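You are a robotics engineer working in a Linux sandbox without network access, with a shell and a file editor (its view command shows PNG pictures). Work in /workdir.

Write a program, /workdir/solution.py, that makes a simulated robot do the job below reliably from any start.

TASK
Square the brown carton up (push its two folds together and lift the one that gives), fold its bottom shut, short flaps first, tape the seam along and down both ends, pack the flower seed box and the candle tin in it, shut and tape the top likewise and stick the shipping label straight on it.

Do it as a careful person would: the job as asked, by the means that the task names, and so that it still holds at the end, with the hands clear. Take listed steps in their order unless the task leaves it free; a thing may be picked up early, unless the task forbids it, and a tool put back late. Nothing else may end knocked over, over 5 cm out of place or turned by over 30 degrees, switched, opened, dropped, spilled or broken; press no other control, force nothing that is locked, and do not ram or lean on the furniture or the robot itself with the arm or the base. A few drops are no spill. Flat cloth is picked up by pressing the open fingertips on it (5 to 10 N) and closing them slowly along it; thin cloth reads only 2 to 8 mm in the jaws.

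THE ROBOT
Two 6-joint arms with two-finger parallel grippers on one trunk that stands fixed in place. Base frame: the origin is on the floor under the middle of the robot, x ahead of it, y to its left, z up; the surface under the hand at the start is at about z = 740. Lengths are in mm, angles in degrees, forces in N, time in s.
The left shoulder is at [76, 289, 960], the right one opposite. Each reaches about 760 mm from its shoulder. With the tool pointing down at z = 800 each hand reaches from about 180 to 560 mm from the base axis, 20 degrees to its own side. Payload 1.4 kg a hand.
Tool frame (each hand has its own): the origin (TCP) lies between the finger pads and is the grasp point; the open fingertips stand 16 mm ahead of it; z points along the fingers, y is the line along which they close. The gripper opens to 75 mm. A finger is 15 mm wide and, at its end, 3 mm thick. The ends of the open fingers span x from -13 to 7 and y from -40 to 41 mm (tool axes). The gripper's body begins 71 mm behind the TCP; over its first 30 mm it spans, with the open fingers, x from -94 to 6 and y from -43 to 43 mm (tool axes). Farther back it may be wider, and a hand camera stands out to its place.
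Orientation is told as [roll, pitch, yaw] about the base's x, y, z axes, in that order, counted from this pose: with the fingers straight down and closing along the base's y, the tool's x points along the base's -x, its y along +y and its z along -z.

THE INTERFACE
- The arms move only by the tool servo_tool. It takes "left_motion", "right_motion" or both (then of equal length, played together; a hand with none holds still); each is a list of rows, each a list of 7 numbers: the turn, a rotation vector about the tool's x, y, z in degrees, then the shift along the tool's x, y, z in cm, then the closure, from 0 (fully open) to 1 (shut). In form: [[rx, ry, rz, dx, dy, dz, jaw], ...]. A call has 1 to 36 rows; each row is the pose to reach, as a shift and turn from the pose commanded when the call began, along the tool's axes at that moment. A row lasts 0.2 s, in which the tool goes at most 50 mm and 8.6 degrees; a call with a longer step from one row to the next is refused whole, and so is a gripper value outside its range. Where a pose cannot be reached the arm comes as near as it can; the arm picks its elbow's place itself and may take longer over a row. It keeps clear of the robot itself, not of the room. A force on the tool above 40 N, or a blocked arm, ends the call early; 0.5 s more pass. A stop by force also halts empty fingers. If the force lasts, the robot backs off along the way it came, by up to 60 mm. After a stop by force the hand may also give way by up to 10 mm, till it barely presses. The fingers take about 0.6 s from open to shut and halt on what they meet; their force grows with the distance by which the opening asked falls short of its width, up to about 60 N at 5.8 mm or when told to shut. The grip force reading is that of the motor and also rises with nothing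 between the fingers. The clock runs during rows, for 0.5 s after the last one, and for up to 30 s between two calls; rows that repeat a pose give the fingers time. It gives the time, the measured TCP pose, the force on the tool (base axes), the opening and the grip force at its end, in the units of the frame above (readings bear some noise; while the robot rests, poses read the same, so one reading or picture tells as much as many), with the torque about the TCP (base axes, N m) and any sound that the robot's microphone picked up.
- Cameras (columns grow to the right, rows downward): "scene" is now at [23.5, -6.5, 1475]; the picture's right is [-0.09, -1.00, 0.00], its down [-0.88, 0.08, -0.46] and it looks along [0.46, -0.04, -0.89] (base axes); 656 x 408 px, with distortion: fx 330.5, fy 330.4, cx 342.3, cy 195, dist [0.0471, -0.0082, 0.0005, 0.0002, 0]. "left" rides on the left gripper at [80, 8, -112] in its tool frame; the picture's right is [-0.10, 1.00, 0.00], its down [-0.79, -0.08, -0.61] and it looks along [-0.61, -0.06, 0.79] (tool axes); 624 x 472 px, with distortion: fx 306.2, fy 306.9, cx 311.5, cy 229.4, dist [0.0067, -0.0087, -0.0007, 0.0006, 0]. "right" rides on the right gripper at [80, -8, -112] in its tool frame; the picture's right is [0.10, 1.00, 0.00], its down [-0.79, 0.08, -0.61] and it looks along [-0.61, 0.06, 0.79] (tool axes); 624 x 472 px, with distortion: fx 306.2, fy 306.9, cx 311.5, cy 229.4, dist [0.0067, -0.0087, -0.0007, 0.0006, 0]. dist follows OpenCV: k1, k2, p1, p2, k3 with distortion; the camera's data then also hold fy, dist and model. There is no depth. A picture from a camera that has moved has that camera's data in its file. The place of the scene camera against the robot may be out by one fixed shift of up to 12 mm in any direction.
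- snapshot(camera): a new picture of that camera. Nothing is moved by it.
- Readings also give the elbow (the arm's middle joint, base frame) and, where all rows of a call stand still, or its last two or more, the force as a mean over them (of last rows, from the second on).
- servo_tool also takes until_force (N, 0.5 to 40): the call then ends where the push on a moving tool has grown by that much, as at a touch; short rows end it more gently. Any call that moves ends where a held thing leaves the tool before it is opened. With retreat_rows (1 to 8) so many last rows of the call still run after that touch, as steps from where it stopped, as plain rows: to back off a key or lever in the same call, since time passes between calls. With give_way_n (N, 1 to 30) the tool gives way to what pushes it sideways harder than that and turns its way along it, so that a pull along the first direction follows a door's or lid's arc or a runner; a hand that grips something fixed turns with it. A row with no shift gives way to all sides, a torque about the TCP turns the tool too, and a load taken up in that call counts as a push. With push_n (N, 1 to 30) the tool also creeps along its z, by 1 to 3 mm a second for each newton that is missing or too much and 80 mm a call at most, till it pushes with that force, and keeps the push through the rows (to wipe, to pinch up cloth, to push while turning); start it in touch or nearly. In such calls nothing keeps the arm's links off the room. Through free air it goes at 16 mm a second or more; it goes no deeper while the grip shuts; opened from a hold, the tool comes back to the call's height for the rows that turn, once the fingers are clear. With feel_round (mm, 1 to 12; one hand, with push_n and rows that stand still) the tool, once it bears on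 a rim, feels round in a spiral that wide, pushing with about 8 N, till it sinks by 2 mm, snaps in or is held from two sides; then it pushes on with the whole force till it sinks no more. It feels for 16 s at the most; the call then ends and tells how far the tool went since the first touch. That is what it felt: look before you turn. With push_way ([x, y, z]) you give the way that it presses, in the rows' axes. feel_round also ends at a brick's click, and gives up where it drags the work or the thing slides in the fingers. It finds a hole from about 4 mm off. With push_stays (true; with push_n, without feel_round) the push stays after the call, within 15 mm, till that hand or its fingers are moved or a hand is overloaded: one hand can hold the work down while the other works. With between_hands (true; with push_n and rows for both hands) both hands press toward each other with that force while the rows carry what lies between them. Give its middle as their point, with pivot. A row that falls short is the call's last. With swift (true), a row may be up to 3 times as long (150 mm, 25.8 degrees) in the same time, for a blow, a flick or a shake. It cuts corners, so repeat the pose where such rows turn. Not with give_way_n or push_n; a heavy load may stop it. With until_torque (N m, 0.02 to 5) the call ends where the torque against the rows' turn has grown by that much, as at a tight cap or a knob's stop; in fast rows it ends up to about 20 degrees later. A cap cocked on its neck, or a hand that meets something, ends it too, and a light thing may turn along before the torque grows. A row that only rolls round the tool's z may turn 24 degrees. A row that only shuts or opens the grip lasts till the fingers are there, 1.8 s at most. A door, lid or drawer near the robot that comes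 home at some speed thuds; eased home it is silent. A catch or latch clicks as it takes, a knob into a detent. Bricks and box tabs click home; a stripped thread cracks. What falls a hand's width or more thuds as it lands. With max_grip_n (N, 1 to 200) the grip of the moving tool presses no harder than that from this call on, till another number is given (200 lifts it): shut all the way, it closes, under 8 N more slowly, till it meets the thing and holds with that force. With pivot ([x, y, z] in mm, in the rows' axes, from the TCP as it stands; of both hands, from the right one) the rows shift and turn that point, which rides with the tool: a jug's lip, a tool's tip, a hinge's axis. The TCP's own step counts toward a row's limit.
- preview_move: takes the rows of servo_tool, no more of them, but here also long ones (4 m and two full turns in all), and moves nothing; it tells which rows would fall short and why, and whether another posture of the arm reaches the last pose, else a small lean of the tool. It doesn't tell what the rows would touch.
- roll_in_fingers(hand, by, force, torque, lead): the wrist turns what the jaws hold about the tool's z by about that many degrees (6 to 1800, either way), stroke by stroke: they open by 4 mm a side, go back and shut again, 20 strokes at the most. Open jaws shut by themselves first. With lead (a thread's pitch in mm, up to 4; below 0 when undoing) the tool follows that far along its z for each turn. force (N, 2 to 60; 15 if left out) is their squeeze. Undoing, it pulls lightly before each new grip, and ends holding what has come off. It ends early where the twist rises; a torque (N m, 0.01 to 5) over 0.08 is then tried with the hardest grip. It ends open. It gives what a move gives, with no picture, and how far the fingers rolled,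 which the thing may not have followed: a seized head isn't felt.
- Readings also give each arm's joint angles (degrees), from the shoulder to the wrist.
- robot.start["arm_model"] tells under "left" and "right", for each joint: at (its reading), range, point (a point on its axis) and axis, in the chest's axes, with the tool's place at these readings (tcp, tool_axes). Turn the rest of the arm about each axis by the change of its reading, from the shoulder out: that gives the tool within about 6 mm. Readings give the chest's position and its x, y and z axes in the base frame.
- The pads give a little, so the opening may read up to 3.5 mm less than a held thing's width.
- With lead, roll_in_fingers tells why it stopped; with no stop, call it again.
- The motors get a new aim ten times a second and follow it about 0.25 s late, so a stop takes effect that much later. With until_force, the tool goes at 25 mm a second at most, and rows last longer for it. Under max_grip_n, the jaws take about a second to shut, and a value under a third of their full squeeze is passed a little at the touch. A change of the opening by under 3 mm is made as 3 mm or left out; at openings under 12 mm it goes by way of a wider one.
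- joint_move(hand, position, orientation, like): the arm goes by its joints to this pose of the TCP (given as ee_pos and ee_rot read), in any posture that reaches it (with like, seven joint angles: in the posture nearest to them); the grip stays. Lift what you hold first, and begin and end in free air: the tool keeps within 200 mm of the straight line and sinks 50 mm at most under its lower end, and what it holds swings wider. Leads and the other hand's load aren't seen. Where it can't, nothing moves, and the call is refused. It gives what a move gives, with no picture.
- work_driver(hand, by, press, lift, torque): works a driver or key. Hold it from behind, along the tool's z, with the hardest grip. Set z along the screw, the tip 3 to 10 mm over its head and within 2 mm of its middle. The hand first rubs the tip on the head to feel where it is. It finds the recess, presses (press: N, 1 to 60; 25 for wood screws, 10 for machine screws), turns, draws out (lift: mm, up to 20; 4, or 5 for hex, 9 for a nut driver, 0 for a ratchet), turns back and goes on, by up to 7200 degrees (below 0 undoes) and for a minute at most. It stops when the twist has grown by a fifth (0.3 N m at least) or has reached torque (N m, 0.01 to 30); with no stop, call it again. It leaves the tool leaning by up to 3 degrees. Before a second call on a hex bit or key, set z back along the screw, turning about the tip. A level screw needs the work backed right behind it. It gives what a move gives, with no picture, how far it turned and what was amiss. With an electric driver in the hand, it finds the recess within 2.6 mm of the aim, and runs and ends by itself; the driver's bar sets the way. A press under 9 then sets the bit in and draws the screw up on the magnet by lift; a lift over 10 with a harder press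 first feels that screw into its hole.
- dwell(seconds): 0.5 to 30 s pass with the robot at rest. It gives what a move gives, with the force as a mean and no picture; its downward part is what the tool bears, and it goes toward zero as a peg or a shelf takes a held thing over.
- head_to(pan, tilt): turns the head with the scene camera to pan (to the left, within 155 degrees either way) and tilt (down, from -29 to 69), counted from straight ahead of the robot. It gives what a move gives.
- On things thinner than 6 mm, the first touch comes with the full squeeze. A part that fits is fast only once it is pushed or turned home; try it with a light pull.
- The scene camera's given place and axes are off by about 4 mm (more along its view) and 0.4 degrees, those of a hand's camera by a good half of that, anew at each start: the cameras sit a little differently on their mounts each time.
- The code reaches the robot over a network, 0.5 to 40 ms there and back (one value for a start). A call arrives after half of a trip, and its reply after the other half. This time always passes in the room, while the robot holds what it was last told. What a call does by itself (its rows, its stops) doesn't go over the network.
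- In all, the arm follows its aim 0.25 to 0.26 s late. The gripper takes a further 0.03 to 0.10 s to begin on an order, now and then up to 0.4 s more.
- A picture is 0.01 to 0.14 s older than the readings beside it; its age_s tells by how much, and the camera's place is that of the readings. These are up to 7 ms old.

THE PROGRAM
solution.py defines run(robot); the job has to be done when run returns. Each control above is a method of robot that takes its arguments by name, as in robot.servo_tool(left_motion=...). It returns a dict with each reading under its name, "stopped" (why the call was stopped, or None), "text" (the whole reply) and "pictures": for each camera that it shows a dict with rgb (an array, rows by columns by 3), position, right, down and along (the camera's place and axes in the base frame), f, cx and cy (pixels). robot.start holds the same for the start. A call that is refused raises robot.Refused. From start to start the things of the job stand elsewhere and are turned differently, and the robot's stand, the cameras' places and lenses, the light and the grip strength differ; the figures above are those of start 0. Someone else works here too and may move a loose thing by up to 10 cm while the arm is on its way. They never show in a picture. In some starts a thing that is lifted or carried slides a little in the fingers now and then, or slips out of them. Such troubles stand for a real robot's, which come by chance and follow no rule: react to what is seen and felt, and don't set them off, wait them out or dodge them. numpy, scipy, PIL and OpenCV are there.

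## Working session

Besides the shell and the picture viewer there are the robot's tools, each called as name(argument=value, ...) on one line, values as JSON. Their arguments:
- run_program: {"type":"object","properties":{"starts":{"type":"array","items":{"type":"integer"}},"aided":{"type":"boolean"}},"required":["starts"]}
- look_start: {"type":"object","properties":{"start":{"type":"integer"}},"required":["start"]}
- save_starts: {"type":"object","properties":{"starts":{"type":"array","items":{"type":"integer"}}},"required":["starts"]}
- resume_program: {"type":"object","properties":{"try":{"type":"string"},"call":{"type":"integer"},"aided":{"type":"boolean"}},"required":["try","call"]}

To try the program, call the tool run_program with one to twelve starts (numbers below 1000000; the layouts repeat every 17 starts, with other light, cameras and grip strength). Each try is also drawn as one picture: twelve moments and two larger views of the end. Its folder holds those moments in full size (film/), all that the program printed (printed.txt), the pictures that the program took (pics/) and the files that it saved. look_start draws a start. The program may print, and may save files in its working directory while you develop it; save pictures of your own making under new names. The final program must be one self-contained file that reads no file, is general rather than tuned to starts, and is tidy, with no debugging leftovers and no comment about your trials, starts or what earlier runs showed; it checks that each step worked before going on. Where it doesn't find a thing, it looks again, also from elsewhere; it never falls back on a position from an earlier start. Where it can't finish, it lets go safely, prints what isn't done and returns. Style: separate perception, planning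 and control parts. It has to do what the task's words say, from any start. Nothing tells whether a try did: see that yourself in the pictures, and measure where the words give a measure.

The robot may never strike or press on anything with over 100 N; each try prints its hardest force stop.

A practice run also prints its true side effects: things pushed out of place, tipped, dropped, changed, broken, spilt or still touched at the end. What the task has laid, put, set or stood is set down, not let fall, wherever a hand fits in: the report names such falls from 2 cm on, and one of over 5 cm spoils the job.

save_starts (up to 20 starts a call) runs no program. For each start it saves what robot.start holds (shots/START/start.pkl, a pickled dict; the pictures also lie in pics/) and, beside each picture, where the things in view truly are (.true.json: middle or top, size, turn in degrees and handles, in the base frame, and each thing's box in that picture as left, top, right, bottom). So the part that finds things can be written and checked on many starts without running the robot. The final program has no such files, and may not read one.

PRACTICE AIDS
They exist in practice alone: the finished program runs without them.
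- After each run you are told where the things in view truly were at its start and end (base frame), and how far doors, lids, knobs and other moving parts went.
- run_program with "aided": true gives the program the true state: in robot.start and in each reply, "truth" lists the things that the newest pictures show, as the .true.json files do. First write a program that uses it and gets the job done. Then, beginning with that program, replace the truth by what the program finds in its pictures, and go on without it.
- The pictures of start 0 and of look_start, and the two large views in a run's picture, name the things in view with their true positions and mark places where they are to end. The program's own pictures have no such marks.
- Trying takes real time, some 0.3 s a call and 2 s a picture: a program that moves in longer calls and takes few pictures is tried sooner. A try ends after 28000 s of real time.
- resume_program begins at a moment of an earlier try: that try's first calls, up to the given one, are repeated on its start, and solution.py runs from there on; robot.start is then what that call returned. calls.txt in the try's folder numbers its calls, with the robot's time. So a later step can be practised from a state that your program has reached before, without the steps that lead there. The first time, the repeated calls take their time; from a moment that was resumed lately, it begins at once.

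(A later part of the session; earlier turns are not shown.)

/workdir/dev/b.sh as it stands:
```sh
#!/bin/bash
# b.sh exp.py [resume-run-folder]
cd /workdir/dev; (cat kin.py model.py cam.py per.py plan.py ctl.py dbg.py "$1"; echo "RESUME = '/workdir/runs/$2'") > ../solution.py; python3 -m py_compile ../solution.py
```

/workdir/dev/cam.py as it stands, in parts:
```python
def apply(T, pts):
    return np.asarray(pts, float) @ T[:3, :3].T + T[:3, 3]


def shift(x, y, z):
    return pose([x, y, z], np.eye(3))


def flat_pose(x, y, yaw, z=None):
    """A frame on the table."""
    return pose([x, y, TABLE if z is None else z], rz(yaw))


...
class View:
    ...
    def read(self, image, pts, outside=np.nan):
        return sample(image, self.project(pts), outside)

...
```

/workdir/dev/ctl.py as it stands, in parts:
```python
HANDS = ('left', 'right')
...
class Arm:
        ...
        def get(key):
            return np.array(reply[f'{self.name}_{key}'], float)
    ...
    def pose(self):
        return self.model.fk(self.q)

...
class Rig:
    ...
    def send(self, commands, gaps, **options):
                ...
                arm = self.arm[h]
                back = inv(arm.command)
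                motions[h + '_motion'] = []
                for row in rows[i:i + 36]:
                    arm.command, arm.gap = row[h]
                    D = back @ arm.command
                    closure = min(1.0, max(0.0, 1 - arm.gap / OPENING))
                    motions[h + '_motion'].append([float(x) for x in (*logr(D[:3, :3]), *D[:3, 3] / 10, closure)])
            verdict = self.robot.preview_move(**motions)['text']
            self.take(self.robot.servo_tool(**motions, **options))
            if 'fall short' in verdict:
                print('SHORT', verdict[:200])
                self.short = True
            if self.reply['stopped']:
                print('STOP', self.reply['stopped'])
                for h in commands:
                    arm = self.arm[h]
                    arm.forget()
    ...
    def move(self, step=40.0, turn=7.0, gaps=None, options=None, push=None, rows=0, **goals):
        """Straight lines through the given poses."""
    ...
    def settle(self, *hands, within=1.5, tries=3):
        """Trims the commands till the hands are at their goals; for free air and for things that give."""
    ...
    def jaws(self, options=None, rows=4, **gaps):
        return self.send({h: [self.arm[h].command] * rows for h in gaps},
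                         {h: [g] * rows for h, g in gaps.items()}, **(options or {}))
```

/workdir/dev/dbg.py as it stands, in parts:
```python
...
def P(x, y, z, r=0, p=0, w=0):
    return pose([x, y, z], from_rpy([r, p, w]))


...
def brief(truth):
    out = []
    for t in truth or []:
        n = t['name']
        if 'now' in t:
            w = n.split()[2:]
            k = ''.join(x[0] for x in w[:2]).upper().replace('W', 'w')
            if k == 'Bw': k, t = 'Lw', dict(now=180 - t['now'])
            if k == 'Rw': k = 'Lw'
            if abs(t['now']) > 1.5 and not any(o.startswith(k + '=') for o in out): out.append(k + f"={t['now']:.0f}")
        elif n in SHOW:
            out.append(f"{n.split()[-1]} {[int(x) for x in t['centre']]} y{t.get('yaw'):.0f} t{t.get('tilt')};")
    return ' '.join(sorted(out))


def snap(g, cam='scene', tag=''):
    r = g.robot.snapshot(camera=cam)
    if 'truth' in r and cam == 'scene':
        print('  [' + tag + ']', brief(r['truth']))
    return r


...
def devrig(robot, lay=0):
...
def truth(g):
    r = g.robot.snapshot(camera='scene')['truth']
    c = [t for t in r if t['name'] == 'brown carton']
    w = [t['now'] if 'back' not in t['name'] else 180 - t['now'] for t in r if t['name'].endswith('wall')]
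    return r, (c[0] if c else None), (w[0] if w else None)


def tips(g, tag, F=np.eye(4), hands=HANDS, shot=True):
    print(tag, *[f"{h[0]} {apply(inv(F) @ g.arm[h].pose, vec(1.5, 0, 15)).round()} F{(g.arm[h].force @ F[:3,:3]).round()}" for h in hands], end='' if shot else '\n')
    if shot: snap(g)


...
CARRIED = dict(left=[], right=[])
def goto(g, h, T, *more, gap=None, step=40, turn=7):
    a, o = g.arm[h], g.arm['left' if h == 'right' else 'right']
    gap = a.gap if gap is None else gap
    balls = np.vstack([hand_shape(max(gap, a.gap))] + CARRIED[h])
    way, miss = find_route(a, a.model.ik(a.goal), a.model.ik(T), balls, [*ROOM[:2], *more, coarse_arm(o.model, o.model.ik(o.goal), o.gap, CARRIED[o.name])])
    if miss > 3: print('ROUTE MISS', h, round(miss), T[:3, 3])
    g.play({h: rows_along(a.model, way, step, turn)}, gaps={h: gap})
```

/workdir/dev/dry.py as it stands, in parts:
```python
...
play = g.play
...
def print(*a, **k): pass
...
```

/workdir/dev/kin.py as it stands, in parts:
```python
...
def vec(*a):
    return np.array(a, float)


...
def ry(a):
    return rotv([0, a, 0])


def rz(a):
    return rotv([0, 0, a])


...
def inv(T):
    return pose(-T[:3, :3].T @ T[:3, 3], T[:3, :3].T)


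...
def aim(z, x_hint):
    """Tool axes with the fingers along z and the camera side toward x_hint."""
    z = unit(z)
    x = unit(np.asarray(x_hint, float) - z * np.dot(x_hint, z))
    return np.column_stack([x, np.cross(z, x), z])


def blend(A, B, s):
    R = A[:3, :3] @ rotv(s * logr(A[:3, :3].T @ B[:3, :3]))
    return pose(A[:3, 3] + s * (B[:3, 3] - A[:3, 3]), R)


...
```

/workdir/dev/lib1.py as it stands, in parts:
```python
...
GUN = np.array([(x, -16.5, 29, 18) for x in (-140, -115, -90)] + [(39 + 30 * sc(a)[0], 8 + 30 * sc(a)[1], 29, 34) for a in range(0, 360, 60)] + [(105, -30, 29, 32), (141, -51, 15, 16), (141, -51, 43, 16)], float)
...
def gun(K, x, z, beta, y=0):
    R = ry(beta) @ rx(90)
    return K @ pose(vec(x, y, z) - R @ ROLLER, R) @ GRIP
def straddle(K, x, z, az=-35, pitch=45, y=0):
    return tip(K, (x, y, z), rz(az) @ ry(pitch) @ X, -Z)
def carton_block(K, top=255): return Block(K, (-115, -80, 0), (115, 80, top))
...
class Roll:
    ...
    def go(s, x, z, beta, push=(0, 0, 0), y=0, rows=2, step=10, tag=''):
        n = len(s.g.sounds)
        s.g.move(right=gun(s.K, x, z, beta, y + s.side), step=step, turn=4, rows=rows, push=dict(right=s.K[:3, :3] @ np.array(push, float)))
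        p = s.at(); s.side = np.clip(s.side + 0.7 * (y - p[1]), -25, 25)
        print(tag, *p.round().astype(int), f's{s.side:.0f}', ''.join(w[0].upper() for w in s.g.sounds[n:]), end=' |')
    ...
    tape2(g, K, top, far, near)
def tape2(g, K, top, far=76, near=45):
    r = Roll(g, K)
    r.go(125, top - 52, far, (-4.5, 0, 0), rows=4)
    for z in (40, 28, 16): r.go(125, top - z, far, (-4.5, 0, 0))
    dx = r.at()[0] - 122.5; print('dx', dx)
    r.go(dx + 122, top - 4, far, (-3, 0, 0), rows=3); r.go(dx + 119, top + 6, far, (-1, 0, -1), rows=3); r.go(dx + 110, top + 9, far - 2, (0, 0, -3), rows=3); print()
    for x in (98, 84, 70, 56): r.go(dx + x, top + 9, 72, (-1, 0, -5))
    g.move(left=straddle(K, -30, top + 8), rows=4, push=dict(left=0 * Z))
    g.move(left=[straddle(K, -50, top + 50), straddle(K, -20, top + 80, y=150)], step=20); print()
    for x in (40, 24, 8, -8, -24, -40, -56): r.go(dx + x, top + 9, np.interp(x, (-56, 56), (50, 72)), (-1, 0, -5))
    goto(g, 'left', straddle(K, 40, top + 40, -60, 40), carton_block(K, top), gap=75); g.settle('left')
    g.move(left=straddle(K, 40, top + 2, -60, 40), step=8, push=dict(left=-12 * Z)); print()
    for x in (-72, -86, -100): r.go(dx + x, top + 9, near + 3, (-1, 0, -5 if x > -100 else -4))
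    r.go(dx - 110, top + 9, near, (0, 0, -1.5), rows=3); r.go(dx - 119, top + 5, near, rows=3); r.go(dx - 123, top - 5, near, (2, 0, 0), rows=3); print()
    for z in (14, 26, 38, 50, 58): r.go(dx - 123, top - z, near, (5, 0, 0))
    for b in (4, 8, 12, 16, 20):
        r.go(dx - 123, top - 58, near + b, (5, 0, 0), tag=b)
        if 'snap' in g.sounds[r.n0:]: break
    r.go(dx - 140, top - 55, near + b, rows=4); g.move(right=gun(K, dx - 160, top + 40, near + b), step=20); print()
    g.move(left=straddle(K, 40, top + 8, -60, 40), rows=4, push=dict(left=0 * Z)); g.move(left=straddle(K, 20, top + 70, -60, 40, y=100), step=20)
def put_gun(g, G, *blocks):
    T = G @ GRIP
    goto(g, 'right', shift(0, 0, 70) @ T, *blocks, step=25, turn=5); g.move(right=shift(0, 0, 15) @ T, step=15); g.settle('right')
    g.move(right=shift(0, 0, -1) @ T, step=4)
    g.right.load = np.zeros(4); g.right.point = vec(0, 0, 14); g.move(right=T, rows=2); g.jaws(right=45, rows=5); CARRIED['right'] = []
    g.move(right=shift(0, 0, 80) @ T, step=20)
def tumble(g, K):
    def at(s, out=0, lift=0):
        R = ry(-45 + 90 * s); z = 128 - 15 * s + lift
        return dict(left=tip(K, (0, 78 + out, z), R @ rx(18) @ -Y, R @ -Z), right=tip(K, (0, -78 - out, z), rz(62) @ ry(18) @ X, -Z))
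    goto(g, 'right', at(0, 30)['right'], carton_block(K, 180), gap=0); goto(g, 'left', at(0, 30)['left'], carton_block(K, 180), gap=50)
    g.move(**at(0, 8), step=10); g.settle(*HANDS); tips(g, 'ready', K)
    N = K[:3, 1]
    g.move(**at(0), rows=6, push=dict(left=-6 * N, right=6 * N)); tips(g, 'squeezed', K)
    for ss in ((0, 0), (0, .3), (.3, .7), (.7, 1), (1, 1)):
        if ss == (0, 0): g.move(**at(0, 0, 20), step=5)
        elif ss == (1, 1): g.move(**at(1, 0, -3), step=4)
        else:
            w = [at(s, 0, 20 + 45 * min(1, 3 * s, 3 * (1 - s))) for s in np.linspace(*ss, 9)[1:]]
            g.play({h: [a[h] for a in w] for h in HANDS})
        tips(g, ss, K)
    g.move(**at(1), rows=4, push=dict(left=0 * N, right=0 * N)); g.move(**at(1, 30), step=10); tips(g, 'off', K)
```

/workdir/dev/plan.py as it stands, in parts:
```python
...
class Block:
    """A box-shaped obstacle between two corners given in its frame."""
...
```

View /workdir/tmp/a.png

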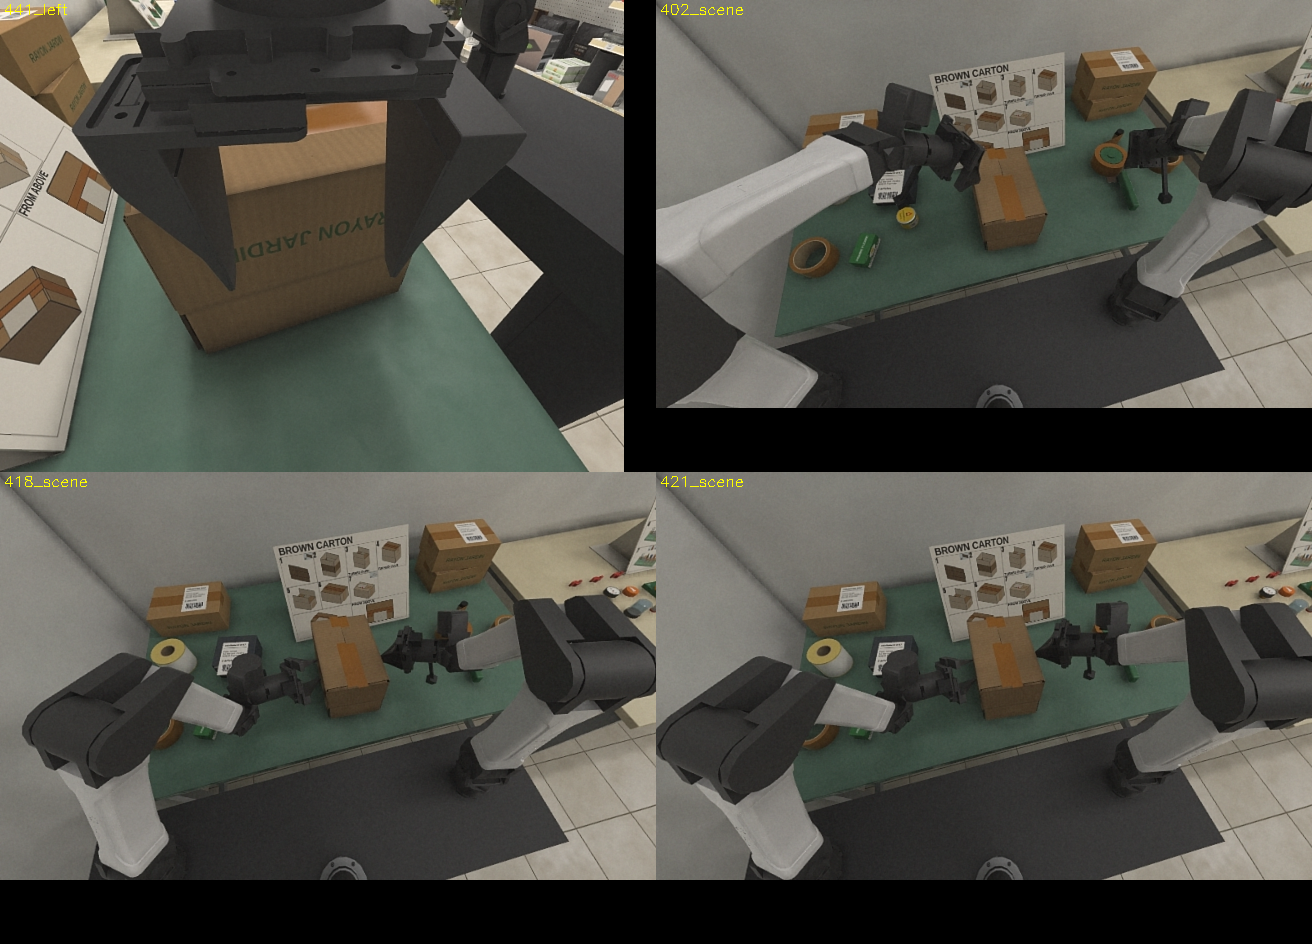

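```bash
cd /workdir/dev
python3 - <<'E'
s=open('lib1.py').read()
a=s.index('def tape2'); b=s.index('def put_gun'); c=s.index('def tumble')
s=s[:a]+'''def tape2(g, K, top, far=76, near=45):
    r = Roll(g, K)
    r.go(122, top - 52, far, rows=3); r.go(125, top - 52, far, (-4.5, 0, 0), rows=4)
    for z in (42, 32, 22, 12): r.go(125, top - z, far, (-4.5, 0, 0))
    dx = r.at()[0] - 122.5; print('dx', dx)
    r.go(dx + 127, top - 10, far, rows=4); r.go(dx + 127, top + 16, far - 2); r.go(dx + 102, top + 16, 72); r.go(dx + 102, top + 9, 72); print()
    r.go(dx + 102, top + 9, 72, (0, 0, -5), rows=4)
    for x in (91, 80, 68, 56): r.go(dx + x, top + 9, 72, (-1, 0, -5))
    g.move(left=straddle(K, -30, top + 8), rows=4, push=dict(left=0 * Z))
    g.move(left=[straddle(K, -50, top + 50), straddle(K, -20, top + 80, y=150)], step=20); print()
    for x in np.arange(44, -60, -12): r.go(dx + x, top + 9, np.interp(x, (-56, 56), (50, 72)), (-1, 0, -5))
    goto(g, 'left', straddle(K, 40, top + 40, -60, 40), carton_block(K, top), gap=75); g.settle('left')
    g.move(left=straddle(K, 40, top + 2, -60, 40), step=8, push=dict(left=-12 * Z)); print()
    for x in (-64, -76, -88, -100): r.go(dx + x, top + 9, near + 3, (-1, 0, -5))
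    r.go(dx - 102, top + 16, near, rows=4); r.go(dx - 133, top + 16, near); r.go(dx - 133, top - 14, near); r.go(dx - 120, top - 14, near); print()
    r.go(dx - 123, top - 14, near, (5, 0, 0), rows=4)
    for z in (24, 34, 44, 54, 60): r.go(dx - 123, top - z, near, (5, 0, 0))
    n = len(g.sounds)
    for b in (4, 8, 12, 16, 20):
        r.go(dx - 123, top - 60, near + b, (5, 0, 0), tag=b)
        if 'snap' in g.sounds[n:]: break
    r.go(dx - 140, top - 55, near + b, rows=4); g.move(right=gun(K, dx - 160, top + 40, near + b), step=20); print()
    g.move(left=straddle(K, 40, top + 8, -60, 40), rows=4, push=dict(left=0 * Z)); g.move(left=straddle(K, 20, top + 70, -60, 40, y=100), step=20)
'''+s[b:c]+'''def tumble(g, K, force=4):
    def at(x, z, phi, out=0):
        d = {}
        for h, side in zip(HANDS, (1, -1)):
            R = ry(phi) @ rz(-side * 38) @ aim(X, -Z)
            d[h] = K @ pose(vec(x, side * (78.3 + out), z) - R @ vec(1.5, side * 37.5, 15.5), R)
        return d
    for h in HANDS[::-1]: goto(g, h, at(-115, 135, 35, 20)[h], carton_block(K, 180), gap=75)
    g.move(**at(-88, 115, 35, 9), step=10); g.settle(*HANDS); tips(g, 'ready', K)
    N = K[:3, 1]
    g.move(**at(-88, 115, 35, -2), rows=3); g.move(**at(-88, 115, 35), rows=4, push=dict(left=-force * N, right=force * N)); tips(g, 'squeezed', K)
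    for x, z, phi in ((-88, 140, 38), (-88, 180, 48), (-88, 220, 62), (-80, 245, 75), (-20, 235, 80), (25, 210, 80), (25, 197, 80)):
        g.move(**at(x, z, phi), step=8, turn=3); tips(g, (x, z), K)
    g.move(**at(25, 198, 80, 3), rows=4, push=dict(left=0 * N, right=0 * N)); g.move(**at(25, 205, 80, 15), step=10); g.move(**at(15, 260, 70, 30), step=20); tips(g, 'off', K)
'''
open('lib1.py','w').write(s)
s=open('dbg.py').read()
s=s.replace("""def snap(g, cam='scene', tag=''):
    r = g.robot.snapshot(camera=cam)
""","""def snap(g, cam='scene', tag=''):
    r = g.robot.snapshot(camera=cam)
    if r.get('heard'): print('HEARD IN SNAP', r['heard'])
""").replace("t{t.get('tilt')};","t{t.get('tilt')};\" + ''.join(f\" in{[int(x) for x in u['centre']]}\" for u in truth if u['name'].endswith('inside') and 'centre' in u) + f\"")
open('dbg.py','w').write(s)
s=open('ctl.py').read()
s=s.replace("verdict = self.robot.preview_move(**motions)['text']","verdict = self.robot.preview_move(**motions)['text']\n            if 'heard' in verdict: print('HEARD IN PREVIEW', verdict)")
open('ctl.py','w').write(s)
E
cat > exp26.py <<'E'
def run(robot):
    g = devrig(robot, 15); CARRIED['right'] = list(GUN)
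    K = flat_pose(401.5, -124.5, -1); top = 179
    tape2(g, K, top)
    put_gun(g, flat_pose(460, -531, -11), carton_block(K, top)); snap(g)
    tumble(g, K)
E
cat lib1.py exp26.py > /tmp/e.py; ./b.sh /tmp/e.py 046_start15; python3 dry.py ../../tmp/e.py 'devrig = lambda *a: g; g.right.goal = gun(flat_pose(401.5, -124.5, -1), 140, 129, 76); g.left.goal = straddle(flat_pose(401.5, -124.5, -1), -20, 181); tips = lambda *a: show(a[1]); run(None); show()'; python3 - <<'E'
import json,glob
f=sorted(glob.glob('/workdir/shots/15/*true.json')+glob.glob('/workdir/shots/15/pics/*scene*true.json'))[0]
d=json.load(open(f)); d=d if isinstance(d,list) else d.get('things',d)
for t in d:
    if 'inside' in t['name'] or t['name']=='brown carton' or 'label' in t['name'] or 'seed' in t['name'] or 'tin' in t['name']: print(t)
E
```

```text
ready r 1 q[  4. -32. 174. -19.  56.   3.] at[ 284. -190.  876.] l 27 q[ 59. -16. 148. -17. 110.  30.] at[281.   4. 956.]
squeezed l 31 q[ 60.  11. 144. -37. 104.  30.] at[287. -59. 876.] r 1 q[  8. -31. 174. -22.  60.   6.] at[ 284. -179.  876.]
(-88, 140) l 33 q[ 60.  10. 142. -34. 104.  31.] at[287. -64. 883.] r 3 q[  7. -33. 172. -17.  59.   6.] at[ 285. -181.  883.]
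(-88, 180) l 38 q[ 59.   5. 137. -22. 101.  33.] at[288. -64. 910.] r 11 q[  7. -37. 164.  -1.  58.   6.] at[ 286. -181.  910.]
(-88, 220) l 51 q[ 55.   2. 124.   1.  92.  38.] at[293. -64. 955.] r 29 q[  6. -31. 146.  22.  56.   6.] at[ 291. -181.  955.]
(-80, 245) l 49 q[45. 12. 92. 39. 72. 44.] at[ 315.  -65. 1019.] r 29 q[  4.  -8. 110.  59.  53.   6.] at[ 313. -181. 1019.]
(-20, 235) l 40 q[38. 27. 74. 48. 66. 40.] at[ 378.  -66. 1010.] r 25 q[ 3. 10. 94. 63. 53.  4.] at[ 376. -182. 1010.]
(25, 210) l 39 q[34. 37. 64. 49. 64. 37.] at[423. -67. 985.] r 25 q[ 2. 12. 93. 63. 53.  4.] at[ 382. -182. 1006.]
(25, 197) l 40 q[34. 37. 65. 48. 64. 37.] at[423. -67. 979.] r 29 q[ 2. 21. 88. 59. 53.  4.] at[ 421. -183.  979.]
off l 41 q[33. 35. 68. 47. 63. 36.] at[423. -52. 980.] r 26 q[-3. 10. 89. 62. 51. -2.] at[ 404. -213. 1034.]

{'name': 'brown carton', 'centre': [369.0, -47.0, 742.0], 'size': [220.0, 101.0, 4.0], 'yaw': -66.0, 'tilt': 0, 'foot_top_z': [740.0, 743.0]}
{'name': 'flower seed box', 'centre': [374.0, 279.0, 760.0], 'size': [85.0, 42.0, 40.0], 'yaw': -20.0, 'tilt': 0, 'foot_top_z': [740.0, 780.0], 'box': [244, 189, 275, 223]}
{'name': 'brown carton inside', 'top': [329.0, -65.0, 818.0], 'size': [208.0, 138.0], 'yaw': -66.0}
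{'name': 'candle tin', 'centre': [447.0, 159.0, 761.0], 'size': [55.0, 55.0, 42.0], 'yaw': -176.0, 'tilt': 0, 'foot_top_z': [740.0, 782.0], 'box': [293, 177, 312, 198]}
{'name': 'shipping label', 'centre': [537.0, 191.0, 815.0], 'size': [76.0, 114.0, 0.0], 'yaw': -100.0, 'tilt': 0, 'foot_top_z': [814.0, 816.0], 'box': [279, 140, 311, 171]}
{'name': 'label feeder', 'centre': [563.0, 186.0, 777.0], 'size': [120.0, 118.0, 75.0], 'yaw': -100.0, 'tilt': 0, 'foot_top_z': [740.0, 815.0], 'box': [278, 131, 322, 176]}
```

```bash
cd /workdir/dev; sed -i 's/R = ry(phi) @ rz(-side \* 38) @ aim(X, -Z)/R = ry(phi if side > 0 else np.interp(phi, (35, 80), (46, 82))) @ rz(-side * 42) @ aim(X, -Z)/' lib1.py; cat lib1.py exp26.py > /tmp/e.py; ./b.sh /tmp/e.py 046_start15; python3 dry.py ../../tmp/e.py 'devrig = lambda *a: g; g.right.goal = gun(flat_pose(401.5, -124.5, -1), 140, 129, 76); g.left.goal = straddle(flat_pose(401.5, -124.5, -1), -20, 181); tips = lambda *a: show(a[1]); run(None); show()' | head -3
```

```text
ready r 3 q[ 18. -85. 161.  46.  50. 107.] at[ 146. -126. 1020.] l 24 q[ 61.   1. 151. -36. 101.  31.] at[259. -41. 897.]
squeezed l 29 q[ 58.  11. 146. -42.  99.  29.] at[286. -56. 877.] r 12 q[  3. -23. 163.  -6.  51.   4.] at[ 288. -181.  882.]
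(-88, 140) l 31 q[ 58.  10. 144. -39.  99.  30.] at[286. -62. 884.] r 13 q[  2. -24. 162.  -3.  50.   3.] at[ 288. -183.  889.]
```

resume_program(try="046_start15", call=266, aided=true)

```text
start 15: the program ran to its end; ended at 347 s after 165 calls; force stops 0; side effects: none; picture: runs/056_start15/film.png
truly, at the start (base frame, mm): brown carton middle [369.0, -47.0, 742.0], turned -66.0 degrees; flower seed box middle [374.0, 279.0, 760.0], turned -20.0 degrees; brown carton inside top [329.0, -65.0, 818.0], turned -66.0 degrees; candle tin middle [447.0, 159.0, 761.0], turned -176.0 degrees; shipping label middle [537.0, 191.0, 815.0], turned -100.0 degrees; brown carton left bottom flap middle [277.0, -50.0, 748.0], turned to 0.0 degrees (shut 90.0, open 0.0); brown carton front bottom flap middle [288.0, -84.0, 742.0], turned to 0.0 degrees (shut 90.0, open 0.0); brown carton left wall middle [355.0, -15.0, 748.0], turned to 2.0 degrees (shut 90.0, open 0.0); brown carton left top flap middle [432.0, 20.0, 748.0], turned to 0.0 degrees (shut 90.0, open 0.0); brown carton back bottom flap middle [350.0, -220.0, 751.0], turned to 0.0 degrees (shut 90.0, open 0.0); brown carton front top flap middle [450.0, -10.0, 742.0], turned to 0.0 degrees (shut 90.0, open 0.0); brown carton back wall middle [431.0, -183.0, 751.0], turned to 178.0 degrees (shut 90.0, open 0.0); brown carton back top flap middle [512.0, -147.0, 751.0], turned to 0.0 degrees (shut 90.0, open 0.0); spare tape roll middle [385.0, 405.0, 764.0], turned -90.0 degrees; label feeder middle [563.0, 186.0, 777.0], turned -100.0 degrees; spare printer roll middle [605.0, 375.0, 780.0], turned -90.0 degrees
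truly, at the end (base frame, mm): brown carton middle [421.0, -51.0, 866.0], turned -180.0 degrees; flower seed box middle [374.0, 279.0, 760.0], turned -20.0 degrees; brown carton inside top [422.0, -128.0, 911.0], turned -180.0 degrees; candle tin middle [447.0, 159.0, 761.0], turned -176.0 degrees; shipping label middle [537.0, 191.0, 815.0], turned -100.0 degrees; brown carton back bottom flap middle [416.0, -167.0, 917.0], turned to 90.3 degrees (shut 90.0, open 0.0); brown carton front bottom flap middle [422.0, -90.0, 917.0], turned to 90.3 degrees (shut 90.0, open 0.0); brown carton right bottom flap middle [345.0, -130.0, 913.0], turned to 90.0 degrees (shut 90.0, open 0.0); brown carton back wall middle [416.0, -205.0, 866.0], turned to 92.5 degrees (shut 90.0, open 0.0); brown carton right wall middle [307.0, -129.0, 866.0], turned to 87.5 degrees (shut 90.0, open 0.0); brown carton left wall middle [531.0, -127.0, 866.0], turned to 87.5 degrees (shut 90.0, open 0.0); brown carton back top flap middle [416.0, -204.0, 778.0], turned to 1.2 degrees (shut 90.0, open 0.0); brown carton front top flap middle [421.0, -52.0, 778.0], turned to 0.5 degrees (shut 90.0, open 0.0); brown carton right top flap middle [307.0, -129.0, 782.0], turned to -0.0 degrees (shut 90.0, open 0.0); leaflet middle [709.0, -204.0, 873.0], turned -88.0 degrees; label feeder middle [563.0, 186.0, 777.0], turned -100.0 degrees
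truly, parts that move: brown carton left bottom flap turns from 90 (shut) to 0 (open) degrees: 0 at the start, 0 to 90 on the way, 90 at the end; brown carton front bottom flap turns from 90 (shut) to 0 (open) degrees: 0 at the start, 0 to 90.3 on the way, 90.3 at the end; brown carton left wall turns from 90 (shut) to 0 (open) degrees: 2 at the start, 2 to 87.5 on the way, 87.5 at the end; brown carton left top flap turns from 90 (shut) to 0 (open) degrees: 0 at the start, 0 to 0 on the way, 0 at the end; brown carton back bottom flap turns from 90 (shut) to 0 (open) degrees: 0 at the start, 0 to 90.3 on the way, 90.3 at the end; brown carton front top flap turns from 90 (shut) to 0 (open) degrees: 0 at the start, -1.2 to 1.1 on the way, 0.5 at the end; brown carton back wall turns from 90 (shut) to 0 (open) degrees: 178 at the start, 92.5 to 178 on the way, 92.5 at the end; brown carton back top flap turns from 90 (shut) to 0 (open) degrees: 0 at the start, 0 to 1.2 on the way, 1.2 at the end
 96 2 187 s-0 R | 84 0 187 s-0 R | 72 0 187 s-1  | 61 0 187 s-1 R |
 46 1 187 s-1 R | 33 2 187 s-2  | 20 0 187 s-3 R | 10 0 188 s-3 R | -2 0 188 s-3  | -14 0 188 s-3 R | -24 0 188 s-3  | -36 -1 188 s-3 R | -48 0 188 s-3 R |
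 -67 6 188 s-7  | -75 -2 186 s-6  | -84 -3 186 s-3 R | -94 -2 186 s-2  | -89 -3 197 s0  | -117 1 201 s-0  | -120 1 169 s-1  | -118 3 159 s-3  |
 -100 -7 171 s2 R | -100 1 167 s1  | -100 1 157 s0 R | -101 1 149 s-0  | -101 0 139 s-0 R | -101 0 133 s-0  |4 -101 -3 125 s2  |8 -99 0 127 s2 S | -128 4 128 s-1  |
  [] BB=90 FB=90 LB=90 Lw=88 RB=90 carton [420, -52, 866] y-180 t90;
SHORT left hand would fall short: row 2, 3, 4 (row 2: the arm would meet the robot's body; short by 6.0 mm and 0.0 degrees; no clear posture reaches the last pose from here; it does with the tool turned by 
SHORT left hand would fall short: row 1 (row 1: the arm would meet the robot's body; short by 30.0 mm and 4.0 degrees; no clear posture reaches the last pose from here; it does with the tool turned by [-8.0
ready l [-135.   62.  145.] F[-0.  1. -0.] r [-117.  -60.  144.] F[-1. -0. -0.]  [] BB=90 FB=90 LB=90 Lw=88 RB=90 carton [420, -52, 866] y-180 t90;
squeezed l [-140.   40.  157.] F[0. 1. 0.] r [-125.  -42.  147.] F[ 1. -0. -0.]  [] BB=90 FB=90 LB=90 Lw=88 RB=90 carton [420, -52, 866] y-180 t90;
(-88, 140) l [-138.   33.  192.] F[-0.  1. -1.] r [-118.  -41.  179.] F[-1.  1. -1.]  [] BB=90 FB=90 LB=90 Lw=88 RB=90 carton [421, -51, 866] y-180 t90;
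(-88, 180) l [-132.   35.  236.] F[-0. -0. -1.] r [-113.  -42.  217.] F[-1.  1. -1.]  [] BB=90 FB=90 LB=90 Lw=88 RB=90 carton [421, -51, 866] y-180 t90;
(-88, 220) l [-121.   37.  271.] F[-0. -0.  0.] r [-105.  -43.  257.] F[-1.  0. -2.]  [] BB=90 FB=90 LB=90 Lw=88 RB=90 carton [421, -51, 866] y-180 t90;
(-80, 245) l [-105.   38.  293.] F[-1.  1. -1.] r [-90. -43. 281.] F[-1.  0. -0.]  [] BB=90 FB=90 LB=90 Lw=88 RB=90 carton [421, -51, 866] y-180 t90;
(-20, 235) l [-43.  40. 277.] F[-2.  1. -1.] r [-29. -41. 268.] F[-2.  0. -1.]  [] BB=90 FB=90 LB=90 Lw=88 RB=90 carton [421, -51, 866] y-180 t90;
(25, 210) l [ -2.  42. 249.] F[-3.  0. -0.] r [ 13. -40. 239.] F[-2. -0. -0.]  [] BB=90 FB=90 LB=90 Lw=88 RB=90 carton [421, -51, 866] y-180 t90;
(25, 197) l [ -2.  42. 236.] F[-0.  0.  1.] r [ 11. -40. 226.] F[ 1. -0.  1.]  [] BB=90 FB=90 LB=90 Lw=88 RB=90 carton [421, -51, 866] y-180 t90;
off l [ -9.  85. 291.] F[ 2. -1.  0.] r [  7. -85. 282.] F[-2.  0. -0.]  [] BB=90 FB=90 LB=90 Lw=88 RB=90 carton [421, -51, 866] y-180 t90;
```

```bash
cd /workdir/dev; head -3 ../runs/056*/printed.txt; grep -n snapshot ../runs/056*/calls.txt | tail -12 | head -2; python3 - <<'E'
s=open('lib1.py').read()
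s=s.replace("goto(g, h, at(-115, 135, 35, 20)[h], carton_block(K, 180), gap=75)","goto(g, h, at(-88, 195, 55, 15)[h], carton_block(K, 180), gap=75)")
s=s.replace("g.move(**at(-88, 115, 35, 9), step=10)","g.move(**at(-88, 115, 35, 10), step=15)")
s=s.replace("ry(phi if side > 0 else np.interp(phi, (35, 80), (46, 82)))","ry(np.interp(phi, (35, 80), (42, 82)))")
s+='''def right_up(g, K, to):
    """K: under the axis of the squeeze's end; open end toward the robot."""
    pivot, tall = 89, 223.0
    def at(s, F, depth=50, lift=0):
        B = F @ pose((pivot, 0, 0), ry(90 * s))
        H = apply(B, (-104, 0, tall + 1.75))
        R = F[:3, :3] @ ry(22 + 63 * s)
        return pose(H - depth * R @ X + lift * Z, R @ aim(X, -Y))
    def flat(depth, lift=0): return K @ pose((pivot - 104 - depth, 0, tall + 1.75 + lift), ry(22) @ aim(X, -Y))
    goto(g, 'right', flat(95, 50), Block(K, (-92, -80, 0), (92, 80, 228)), gap=45)
    g.move(right=flat(92, 8)); g.settle('right')
    g.move(right=[flat(55, 8), at(0, K)], step=15)
    g.jaws(right=0, rows=6, options=dict(max_grip_n=15)); tips(g, 'pinched', K, ['right']); print(g.right.width)
    end = to @ shift(-pivot - tall / 2 - 1.75, 0, 0)
    def frame(s):
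        mid = blend(K @ shift(pivot, 0, 0), to @ shift(-tall / 2 - 1.75, 0, 0), s)
        return mid @ shift(-pivot, 0, 0)
    for s0 in (0, 0.25, 0.5, 0.75):
        g.play(dict(right=[at(s, frame(s)) for s in np.linspace(s0, s0 + 0.25, 7)[1:]])); tips(g, 'roll', K, ['right'])
'''
open('lib1.py','w').write(s)
E
cat > exp27.py <<'E'
def run(robot):
    g = devrig(robot, 15)
    K = flat_pose(419, -128.5, 0); top = 179
    tumble(g, K)
E
cat lib1.py exp27.py > /tmp/e.py; ./b.sh /tmp/e.py 056_start15; python3 dry.py ../../tmp/e.py 'devrig = lambda *a: g; tips = lambda *a: show(a[1]); run(None); show(); right_up(g, flat_pose(419,-128,0), flat_pose(410,-130,0)); right_up(g, flat_pose(419,-128,0), flat_pose(410,-130,-45));  right_up(g, flat_pose(419,-128,0), flat_pose(410,-130,-90))' | grep -v '^('
```

```text
 135 1 128 s-0  | 129 2 130 s-2 R | 129 -1 136 s-1 R | 130 -1 146 s-1  | 129 0 157 s-0 R | 129 -1 166 s0  |dx 6.972481626736368
 138 -1 170 s1  | 137 -1 192 s2  | 110 0 191 s2  | 111 1 187 s2  |
 111 0 186 s2 R | 96 2 187 s-0 R | 84 0 187 s-0 R | 72 0 187 s-1  | 61 0 187 s-1 R |
266:266 239.4 s snapshot
385:385 315.6 s snapshot
ready r 13 q[ -3. -18. 162. -10.  46.  -3.] at[ 305. -199.  881.] l 24 q[ 22.  10. 100.  64.  89.  21.] at[332. 169. 950.]
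squeezed l 36 q[ 54.  12. 139. -31.  93.  33.] at[305. -62. 881.] r 12 q[  0. -18. 163. -13.  48.   0.] at[ 305. -187.  881.]
off l 41 q[31. 38. 64. 47. 58. 36.] at[440. -53. 981.] r 18 q[-5. 19. 78. 70. 47. -6.] at[ 425. -219. 1035.]

pinched r 22 q[-4. 16. 80. 66. 51. -6.] at[ 430. -229. 1037.]
roll r 36 q[ 55.  -8. 139.  -2. 138. -60.] at[ 365. -128.  992.]
roll r 45 q[ 36.  13.  93.  43. 110. -60.] at[ 458. -129. 1013.]
roll r 27 q[ 29.  32.  69.  61. 100. -62.] at[ 500. -130.  969.]
roll r 12 q[ 26.  54.  45.  76.  92. -64.] at[ 517. -130.  894.]
pinched r 16 q[ 22.  52.  49.  72.  95. -64.] at[ 534. -163.  901.]
roll r 38 q[ 56.  -5. 136.  -0. 140. -57.] at[ 366. -120.  992.]
roll r 25 q[ 39.  31.  67.  63. 121. -34.] at[ 470. -110. 1013.]
roll r 10 q[ 28.  45.  47.  78. 108. -30.] at[ 499. -153.  969.]
roll r 10 q[ 26.  46.  47.  78. 106. -30.] at[ 500. -162.  958.]
pinched r 21 q[ 17.  41.  62.  67.  95. -27.] at[ 495. -202.  917.]
roll r 36 q[ 55.   3. 123.  13. 142. -49.] at[ 383. -103.  999.]
roll r -15 q[ 36.  64.   6. 103. 126. -11.] at[ 498. -112. 1013.]
roll r -20 q[ 29.  68.   2. 108. 119.  -5.] at[ 505. -146.  995.]
roll r -10 q[ 21.  58.  25.  98. 108.   2.] at[ 483. -195.  958.]
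```

```bash
cd /workdir/dev; cat >> lib1.py <<'E'
    T = inv(to) @ g.right.goal
    g.play(dict(right=[to @ pose((0, 0, 0), rz(a)) @ T for a in np.linspace(0, -90, 17)[1:]])); tips(g, 'yawed', K, ['right']); print(g.right.width)
    g.jaws(right=25); g.move(right=shift(0, 0, 50) @ g.right.goal, step=20); tips(g, 'off', K, [])
E
cat > exp27.py <<'E'
def run(robot):
    g = devrig(robot, 15)
    K = flat_pose(419, -128.5, 0); top = 179
    tumble(g, K)
    g.move(left=P(330, 150, 1050, 0, -20, -20))
    r, c, a = truth(g); print([(t['name'][13:], t.get('centre'), t.get('yaw')) for t in r if 'wall' in t['name'] or t['name'] == 'brown carton'])
    K = flat_pose(c['centre'][0] - 36, c['centre'][1] - 77, 0)
    right_up(g, K, flat_pose(410, -130, 0))
E
cat lib1.py exp27.py > /tmp/e.py; ./b.sh /tmp/e.py 056_start15; python3 dry.py ../../tmp/e.py 'tips = lambda *a: show(a[1]); right_up(g, flat_pose(419,-128,0), flat_pose(410,-130,0))' | tail -3
```

```text
roll r 12 q[ 26.  54.  45.  76.  92. -64.] at[ 517. -130.  894.]
yawed r 12 q[ 25.  54.  45.  76.  93. -60.] at[ 517. -141.  894.]
off r 12 q[11. 30. 76. 76. 95. 11.] at[ 410. -237.  944.]
```

resume_program(try="056_start15", call=385, aided=true)

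```text
start 15: the program ran to its end; ended at 374 s after 84 calls; force stops 0; side effects: none; picture: runs/057_start15/film.png
truly, at the start (base frame, mm): brown carton middle [369.0, -47.0, 742.0], turned -66.0 degrees; flower seed box middle [374.0, 279.0, 760.0], turned -20.0 degrees; brown carton inside top [329.0, -65.0, 818.0], turned -66.0 degrees; candle tin middle [447.0, 159.0, 761.0], turned -176.0 degrees; shipping label middle [537.0, 191.0, 815.0], turned -100.0 degrees; brown carton left bottom flap middle [277.0, -50.0, 748.0], turned to 0.0 degrees (shut 90.0, open 0.0); brown carton front bottom flap middle [288.0, -84.0, 742.0], turned to 0.0 degrees (shut 90.0, open 0.0); brown carton left wall middle [355.0, -15.0, 748.0], turned to 2.0 degrees (shut 90.0, open 0.0); brown carton left top flap middle [432.0, 20.0, 748.0], turned to 0.0 degrees (shut 90.0, open 0.0); brown carton back bottom flap middle [350.0, -220.0, 751.0], turned to 0.0 degrees (shut 90.0, open 0.0); brown carton front top flap middle [450.0, -10.0, 742.0], turned to 0.0 degrees (shut 90.0, open 0.0); brown carton back wall middle [431.0, -183.0, 751.0], turned to 178.0 degrees (shut 90.0, open 0.0); brown carton back top flap middle [512.0, -147.0, 751.0], turned to 0.0 degrees (shut 90.0, open 0.0); spare tape roll middle [385.0, 405.0, 764.0], turned -90.0 degrees; label feeder middle [563.0, 186.0, 777.0], turned -100.0 degrees; spare printer roll middle [605.0, 375.0, 780.0], turned -90.0 degrees
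truly, at the end (base frame, mm): brown carton middle [492.0, -129.0, 792.0], turned -89.0 degrees; flower seed box middle [374.0, 279.0, 760.0], turned -20.0 degrees; brown carton inside top [415.0, -131.0, 748.0], turned -89.0 degrees; candle tin middle [447.0, 159.0, 761.0], turned -176.0 degrees; shipping label middle [537.0, 191.0, 815.0], turned -100.0 degrees; brown carton right top flap middle [417.0, -245.0, 877.0], turned to 1.2 degrees (shut 90.0, open 0.0); brown carton back top flap middle [339.0, -138.0, 881.0], turned to 1.0 degrees (shut 90.0, open 0.0); brown carton front top flap middle [491.0, -129.0, 881.0], turned to 0.5 degrees (shut 90.0, open 0.0); brown carton right wall middle [417.0, -246.0, 792.0], turned to 87.5 degrees (shut 90.0, open 0.0); brown carton back wall middle [338.0, -138.0, 792.0], turned to 92.5 degrees (shut 90.0, open 0.0); brown carton right bottom flap middle [415.0, -207.0, 746.0], turned to 89.9 degrees (shut 90.0, open 0.0); brown carton left top flap middle [413.0, -22.0, 877.0], turned to 0.5 degrees (shut 90.0, open 0.0); brown carton back bottom flap middle [376.0, -138.0, 742.0], turned to 90.2 degrees (shut 90.0, open 0.0); brown carton front bottom flap middle [453.0, -130.0, 742.0], turned to 90.2 degrees (shut 90.0, open 0.0); brown carton left wall middle [413.0, -22.0, 792.0], turned to 87.5 degrees (shut 90.0, open 0.0); brown carton left bottom flap middle [415.0, -60.0, 746.0], turned to 89.9 degrees (shut 90.0, open 0.0)
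truly, parts that move: brown carton left bottom flap turns from 90 (shut) to 0 (open) degrees: 0 at the start, 0 to 90 on the way, 89.9 at the end; brown carton front bottom flap turns from 90 (shut) to 0 (open) degrees: 0 at the start, 0 to 90.3 on the way, 90.2 at the end; brown carton left wall turns from 90 (shut) to 0 (open) degrees: 2 at the start, 2 to 87.5 on the way, 87.5 at the end; brown carton left top flap turns from 90 (shut) to 0 (open) degrees: 0 at the start, 0 to 0.5 on the way, 0.5 at the end; brown carton back bottom flap turns from 90 (shut) to 0 (open) degrees: 0 at the start, 0 to 90.3 on the way, 90.2 at the end; brown carton front top flap turns from 90 (shut) to 0 (open) degrees: 0 at the start, -1.2 to 1.1 on the way, 0.5 at the end; brown carton back wall turns from 90 (shut) to 0 (open) degrees: 178 at the start, 92.5 to 178 on the way, 92.5 at the end; brown carton back top flap turns from 90 (shut) to 0 (open) degrees: 0 at the start, 0 to 1 on the way, 1 at the end
ready l [-106.   60.  132.] F[-1.  1.  1.] r [-107.  -61.  132.] F[-0.  0.  0.]  [] BB=90 FB=90 LB=90 Lw=88 RB=90 carton [420, -52, 866] y-180 t90;
squeezed l [-106.   51.  132.] F[0. 2. 0.] r [-108.  -51.  132.] F[ 1. -4. -1.]  [] BB=90 FB=90 LB=90 Lw=88 RB=90 carton [421, -53, 866] y-180 t90;
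(-88, 140) l [-105.   50.  160.] F[ 1.  2. -1.] r [-102.  -52.  161.] F[-1. -3. -1.]  [] BB=90 FB=90 LB=90 Lw=88 RB=90 carton [421, -51, 881] y-178 t90;
(-88, 180) l [-102.   49.  201.] F[-0.  2. -1.] r [-97. -53. 202.] F[-2. -2. -0.]  [] BB=90 FB=90 LB=90 Lw=88 RB=90 carton [416, -50, 898] y-177 t91;
(-88, 220) l [-98.  50. 243.] F[ 0.  4. -1.] r [-90. -53. 242.] F[-2. -3. -1.]  [] BB=90 FB=90 LB=90 Lw=88 RB=90 carton [403, -48, 911] y-175 t93;
(-80, 245) l [-86.  49. 271.] F[-2.  3. -1.] r [-77. -54. 267.] F[-2. -2. -1.]  [] BB=90 FB=90 LB=90 Lw=88 RB=90 carton [371, -54, 891] y-179 t90;
(-20, 235) l [-25.  49. 260.] F[-3.  5. -2.] r [-15. -55. 254.] F[-2. -2. -1.]  [] BB=90 FB=90 LB=90 Lw=88 RB=90 carton [408, -52, 874] y-97 t92;
(25, 210) l [ 21.  49. 239.] F[-3.  4.  0.] r [ 29. -56. 231.] F[-2. -3. -1.]  [] BB=90 FB=90 LB=90 Lw=88 RB=90 carton [453, -51, 854] y-90 t93;
(25, 197) l [ 21.  50. 226.] F[0. 2. 0.] r [ 29. -55. 219.] F[ 2. -4.  2.]  [] BB=90 FB=90 LB=90 Lw=88 RB=90 carton [454, -51, 854] y-90 t93;
off l [  9.  81. 283.] F[ 2. -1.  1.] r [ 13. -89. 275.] F[ 2. -1.  1.]  [] BB=90 FB=90 LB=90 Lw=88 RB=90 carton [454, -51, 854] y-90 t93;
[('', [454.0, -51.0, 854.0], -90.0), ('right wall', [454.0, -132.0, 965.0], None), ('back wall', [454.0, -204.0, 853.0], None), ('left wall', [454.0, -123.0, 742.0], None)]
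pinched r [-46.  -1. 247.] F[-0. -0.  1.]  [] BB=90 FB=90 LB=90 Lw=88 RB=90 RT=-10 carton [455, -50, 858] y-24 t93;
4.0
roll r [  5.  -0. 272.] F[ 0. -0. -0.]  [] BB=90 FB=90 LB=90 Lw=88 RB=90 RT=-8 carton [456, -47, 863] y-8 t92;
roll r [ 55.   1. 255.] F[-2. -1. -1.]  [] BB=90 FB=90 LB=90 Lw=88 RB=90 carton [439, -46, 847] y-3 t90;
roll r [ 92.   2. 207.] F[-1. -1.  0.]  [] BB=90 FB=90 LB=90 Lw=88 RB=90 RT=4 carton [427, -44, 820] y-2 t90;
roll r [103.   2. 150.] F[-4. -2.  5.]  [] BB=90 FB=90 LB=90 Lw=88 RB=90 RT=6 carton [407, -44, 792] y-1 t90;
yawed r [   5. -116.  150.] F[ 3. -1. 12.]  [] BB=90 FB=90 LB=90 Lw=88 RB=90 RT=7 carton [493, -132, 792] y-88 t90;
3.3
off  [] BB=90 FB=90 LB=90 Lw=88 RB=90 carton [492, -129, 792] y-89 t90;
```

```bash
cd /workdir
cat tmp/lay.py | head -30; python3 - <<'E'
import pickle
L=pickle.load(open('/workdir/tmp/lay.pkl','rb'))
for k in range(17):
    d=L[k]; d={t['name']:t for t in d} if isinstance(d,list) else d
    f=lambda n:(' '.join(f'{v:4.0f}' for v in (*d[n]['centre'][:2],d[n]['yaw'])) if n in d else ' '*14)
    print(f'{k:2}',*[n.split()[-1][:4]+' '+f(n)+' |' for n in ('brown carton','flower seed box','candle tin','label feeder','leaflet','spare tape roll')])
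E
```

```text
exec(open('/workdir/dev/base.py').read())
GUN={0:(359,-524,16),1:(519,-593,9),3:(496,-627,3),5:(596,-655,2),6:(506,-524,10),9:(550,-579,6),10:(450,-557,13),14:(601,-635,1),15:(460,-531,-11)}
ims=[];LAY={}
k=3.6
def px(p): return np.stack([(480-p[...,1])/k,(900-p[...,0])/k],-1).round().astype(np.int32)
def rect(im,x,y,yaw,a,b,c,dx=0):
    P=apply(flat_pose(x,y,yaw),[(dx+s*a/2,t*b/2,0) for s,t in ((1,1),(1,-1),(-1,-1),(-1,1))]); cv2.polylines(im,[px(P)],True,c,1)
for s in range(17):
    T={}
    for f in glob.glob(f'shots/{s}/pics/*.true.json')+glob.glob(f'runs/*_start{s}/pics/000*.true.json'):
        d=json.load(open(f))
        for t in (d if isinstance(d,list) else d.get('things',[])):
            if 'now' not in t and 'centre' in t: T[(t['name'],)+tuple(np.round(t['centre'][:2]))]=t
    LAY[s]=list(T.values())
    v=View(loadpic(f'shots/{s}/pics/000_scene.png'))
    im=(topdown(v,742,(100,900),(-800,480),k,False)*0.6+60).astype(np.uint8)
    for t in T.values():
        n=t['name'];x,y=t['centre'][:2]
        if n=='brown carton': rect(im,x,y,t['yaw'],374,254,(255,255,0),75); print(s,'carton',x,y,t['yaw'],end='; ')
        elif 'label' in n and 'ship' in n: continue
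        else:
            rect(im,x,y,t['yaw'],t['size'][0],t['size'][1],(0,255,255) if n in('candle tin','flower seed box') else (255,0,0))
            if n in('candle tin','flower seed box','label feeder','leaflet'): print(n.split()[-1],int(x),int(y),end='; ')
    print()
    if s in GUN: rect(im,*GUN[s],307,125,(255,0,255))
    for y in (300,-300): cv2.circle(im,tuple(map(int,px(vec(110,y)))),3,(255,255,255),-1)
    cv2.putText(im,str(s),(3,15),0,.55,(255,255,255),2); ims.append(im)
pickle.dump(LAY,open('tmp/lay.pkl','wb'))
sheet(ims,4,'tmp/a.png')
 0 cart  381 -168  -89 | box  248  -14  103 | tin  320   88 -126 | feed  546  132 -114 | leaf                | roll  335  405  -90 |
 1 cart  474 -265  -75 | box  502  -58 -146 | tin  560   66   85 | feed                | leaf                | roll  485  255  -90 |
 2 cart  465 -229  -93 | box  363   52  -86 | tin  465  140 -118 | feed  641   48 -114 | leaf  770 -277  -84 | roll  435  255  -90 |
 3 cart  471 -235  -85 | box  350  -44  -15 | tin  468   21  -20 | feed  603  -19  -89 | leaf                | roll  385  305  -90 |
 4 cart  399 -160  -95 | box  315   69  167 | tin  388  217   12 | feed  589   77 -122 | leaf                | roll  385  355  -90 |
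 5 cart  475 -182  -65 | box  421    6  166 | tin  580  129  157 | feed                | leaf                | roll  485  255  -90 |
 6 cart                | box  256  -60  -85 | tin  313  134  113 | feed  454  143  -54 | leaf                | roll  385  305  -90 |
 7 cart  439 -166 -104 | box  393   54   -5 | tin  365  161   73 | feed  646   63  -82 | leaf                | roll  435  305  -90 |
 8 cart  419 -165  -86 | box  402   94   97 | tin  396  254  -19 | feed  598  129  -81 | leaf  736 -281  -84 | roll  435  355  -90 |
 9 cart                | box  461  -54  169 | tin  391   61 -118 | feed  619   53 -113 | leaf                | roll  485  255  -90 |
10 cart  335 -187  -99 | box  255   47  131 | tin  417  144  163 | feed  550  122  -76 | leaf                | roll  335  355  -90 |
11 cart  413 -253  -72 | box  419  -30 -161 | tin  368  119  -63 | feed  552  136 -112 | leaf                | roll  435  305  -90 |
12 cart  445 -132  -78 | box  276  130  114 | tin  300  231 -129 | feed  619   72  -86 | leaf                | roll  385  355  -90 |
13 cart  389 -217 -100 | box  335   -7   78 | tin  301  100 -118 | feed  561   18 -104 | leaf  674 -318 -101 | roll  385  255  -90 |
14 cart                | box  502   65  -51 | tin  425  -84  -43 | feed  683   17  -95 | leaf                | roll  485  255  -90 |
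15 cart  369  -47  -66 | box  374  279  -20 | tin  447  159 -176 | feed  563  186 -100 | leaf                | roll  385  405  -90 |
16 cart  395 -209  -89 | box  259  -55 -117 | tin  320   46  178 | feed  564   34  -58 | leaf                | roll  335  255  -90 |
```

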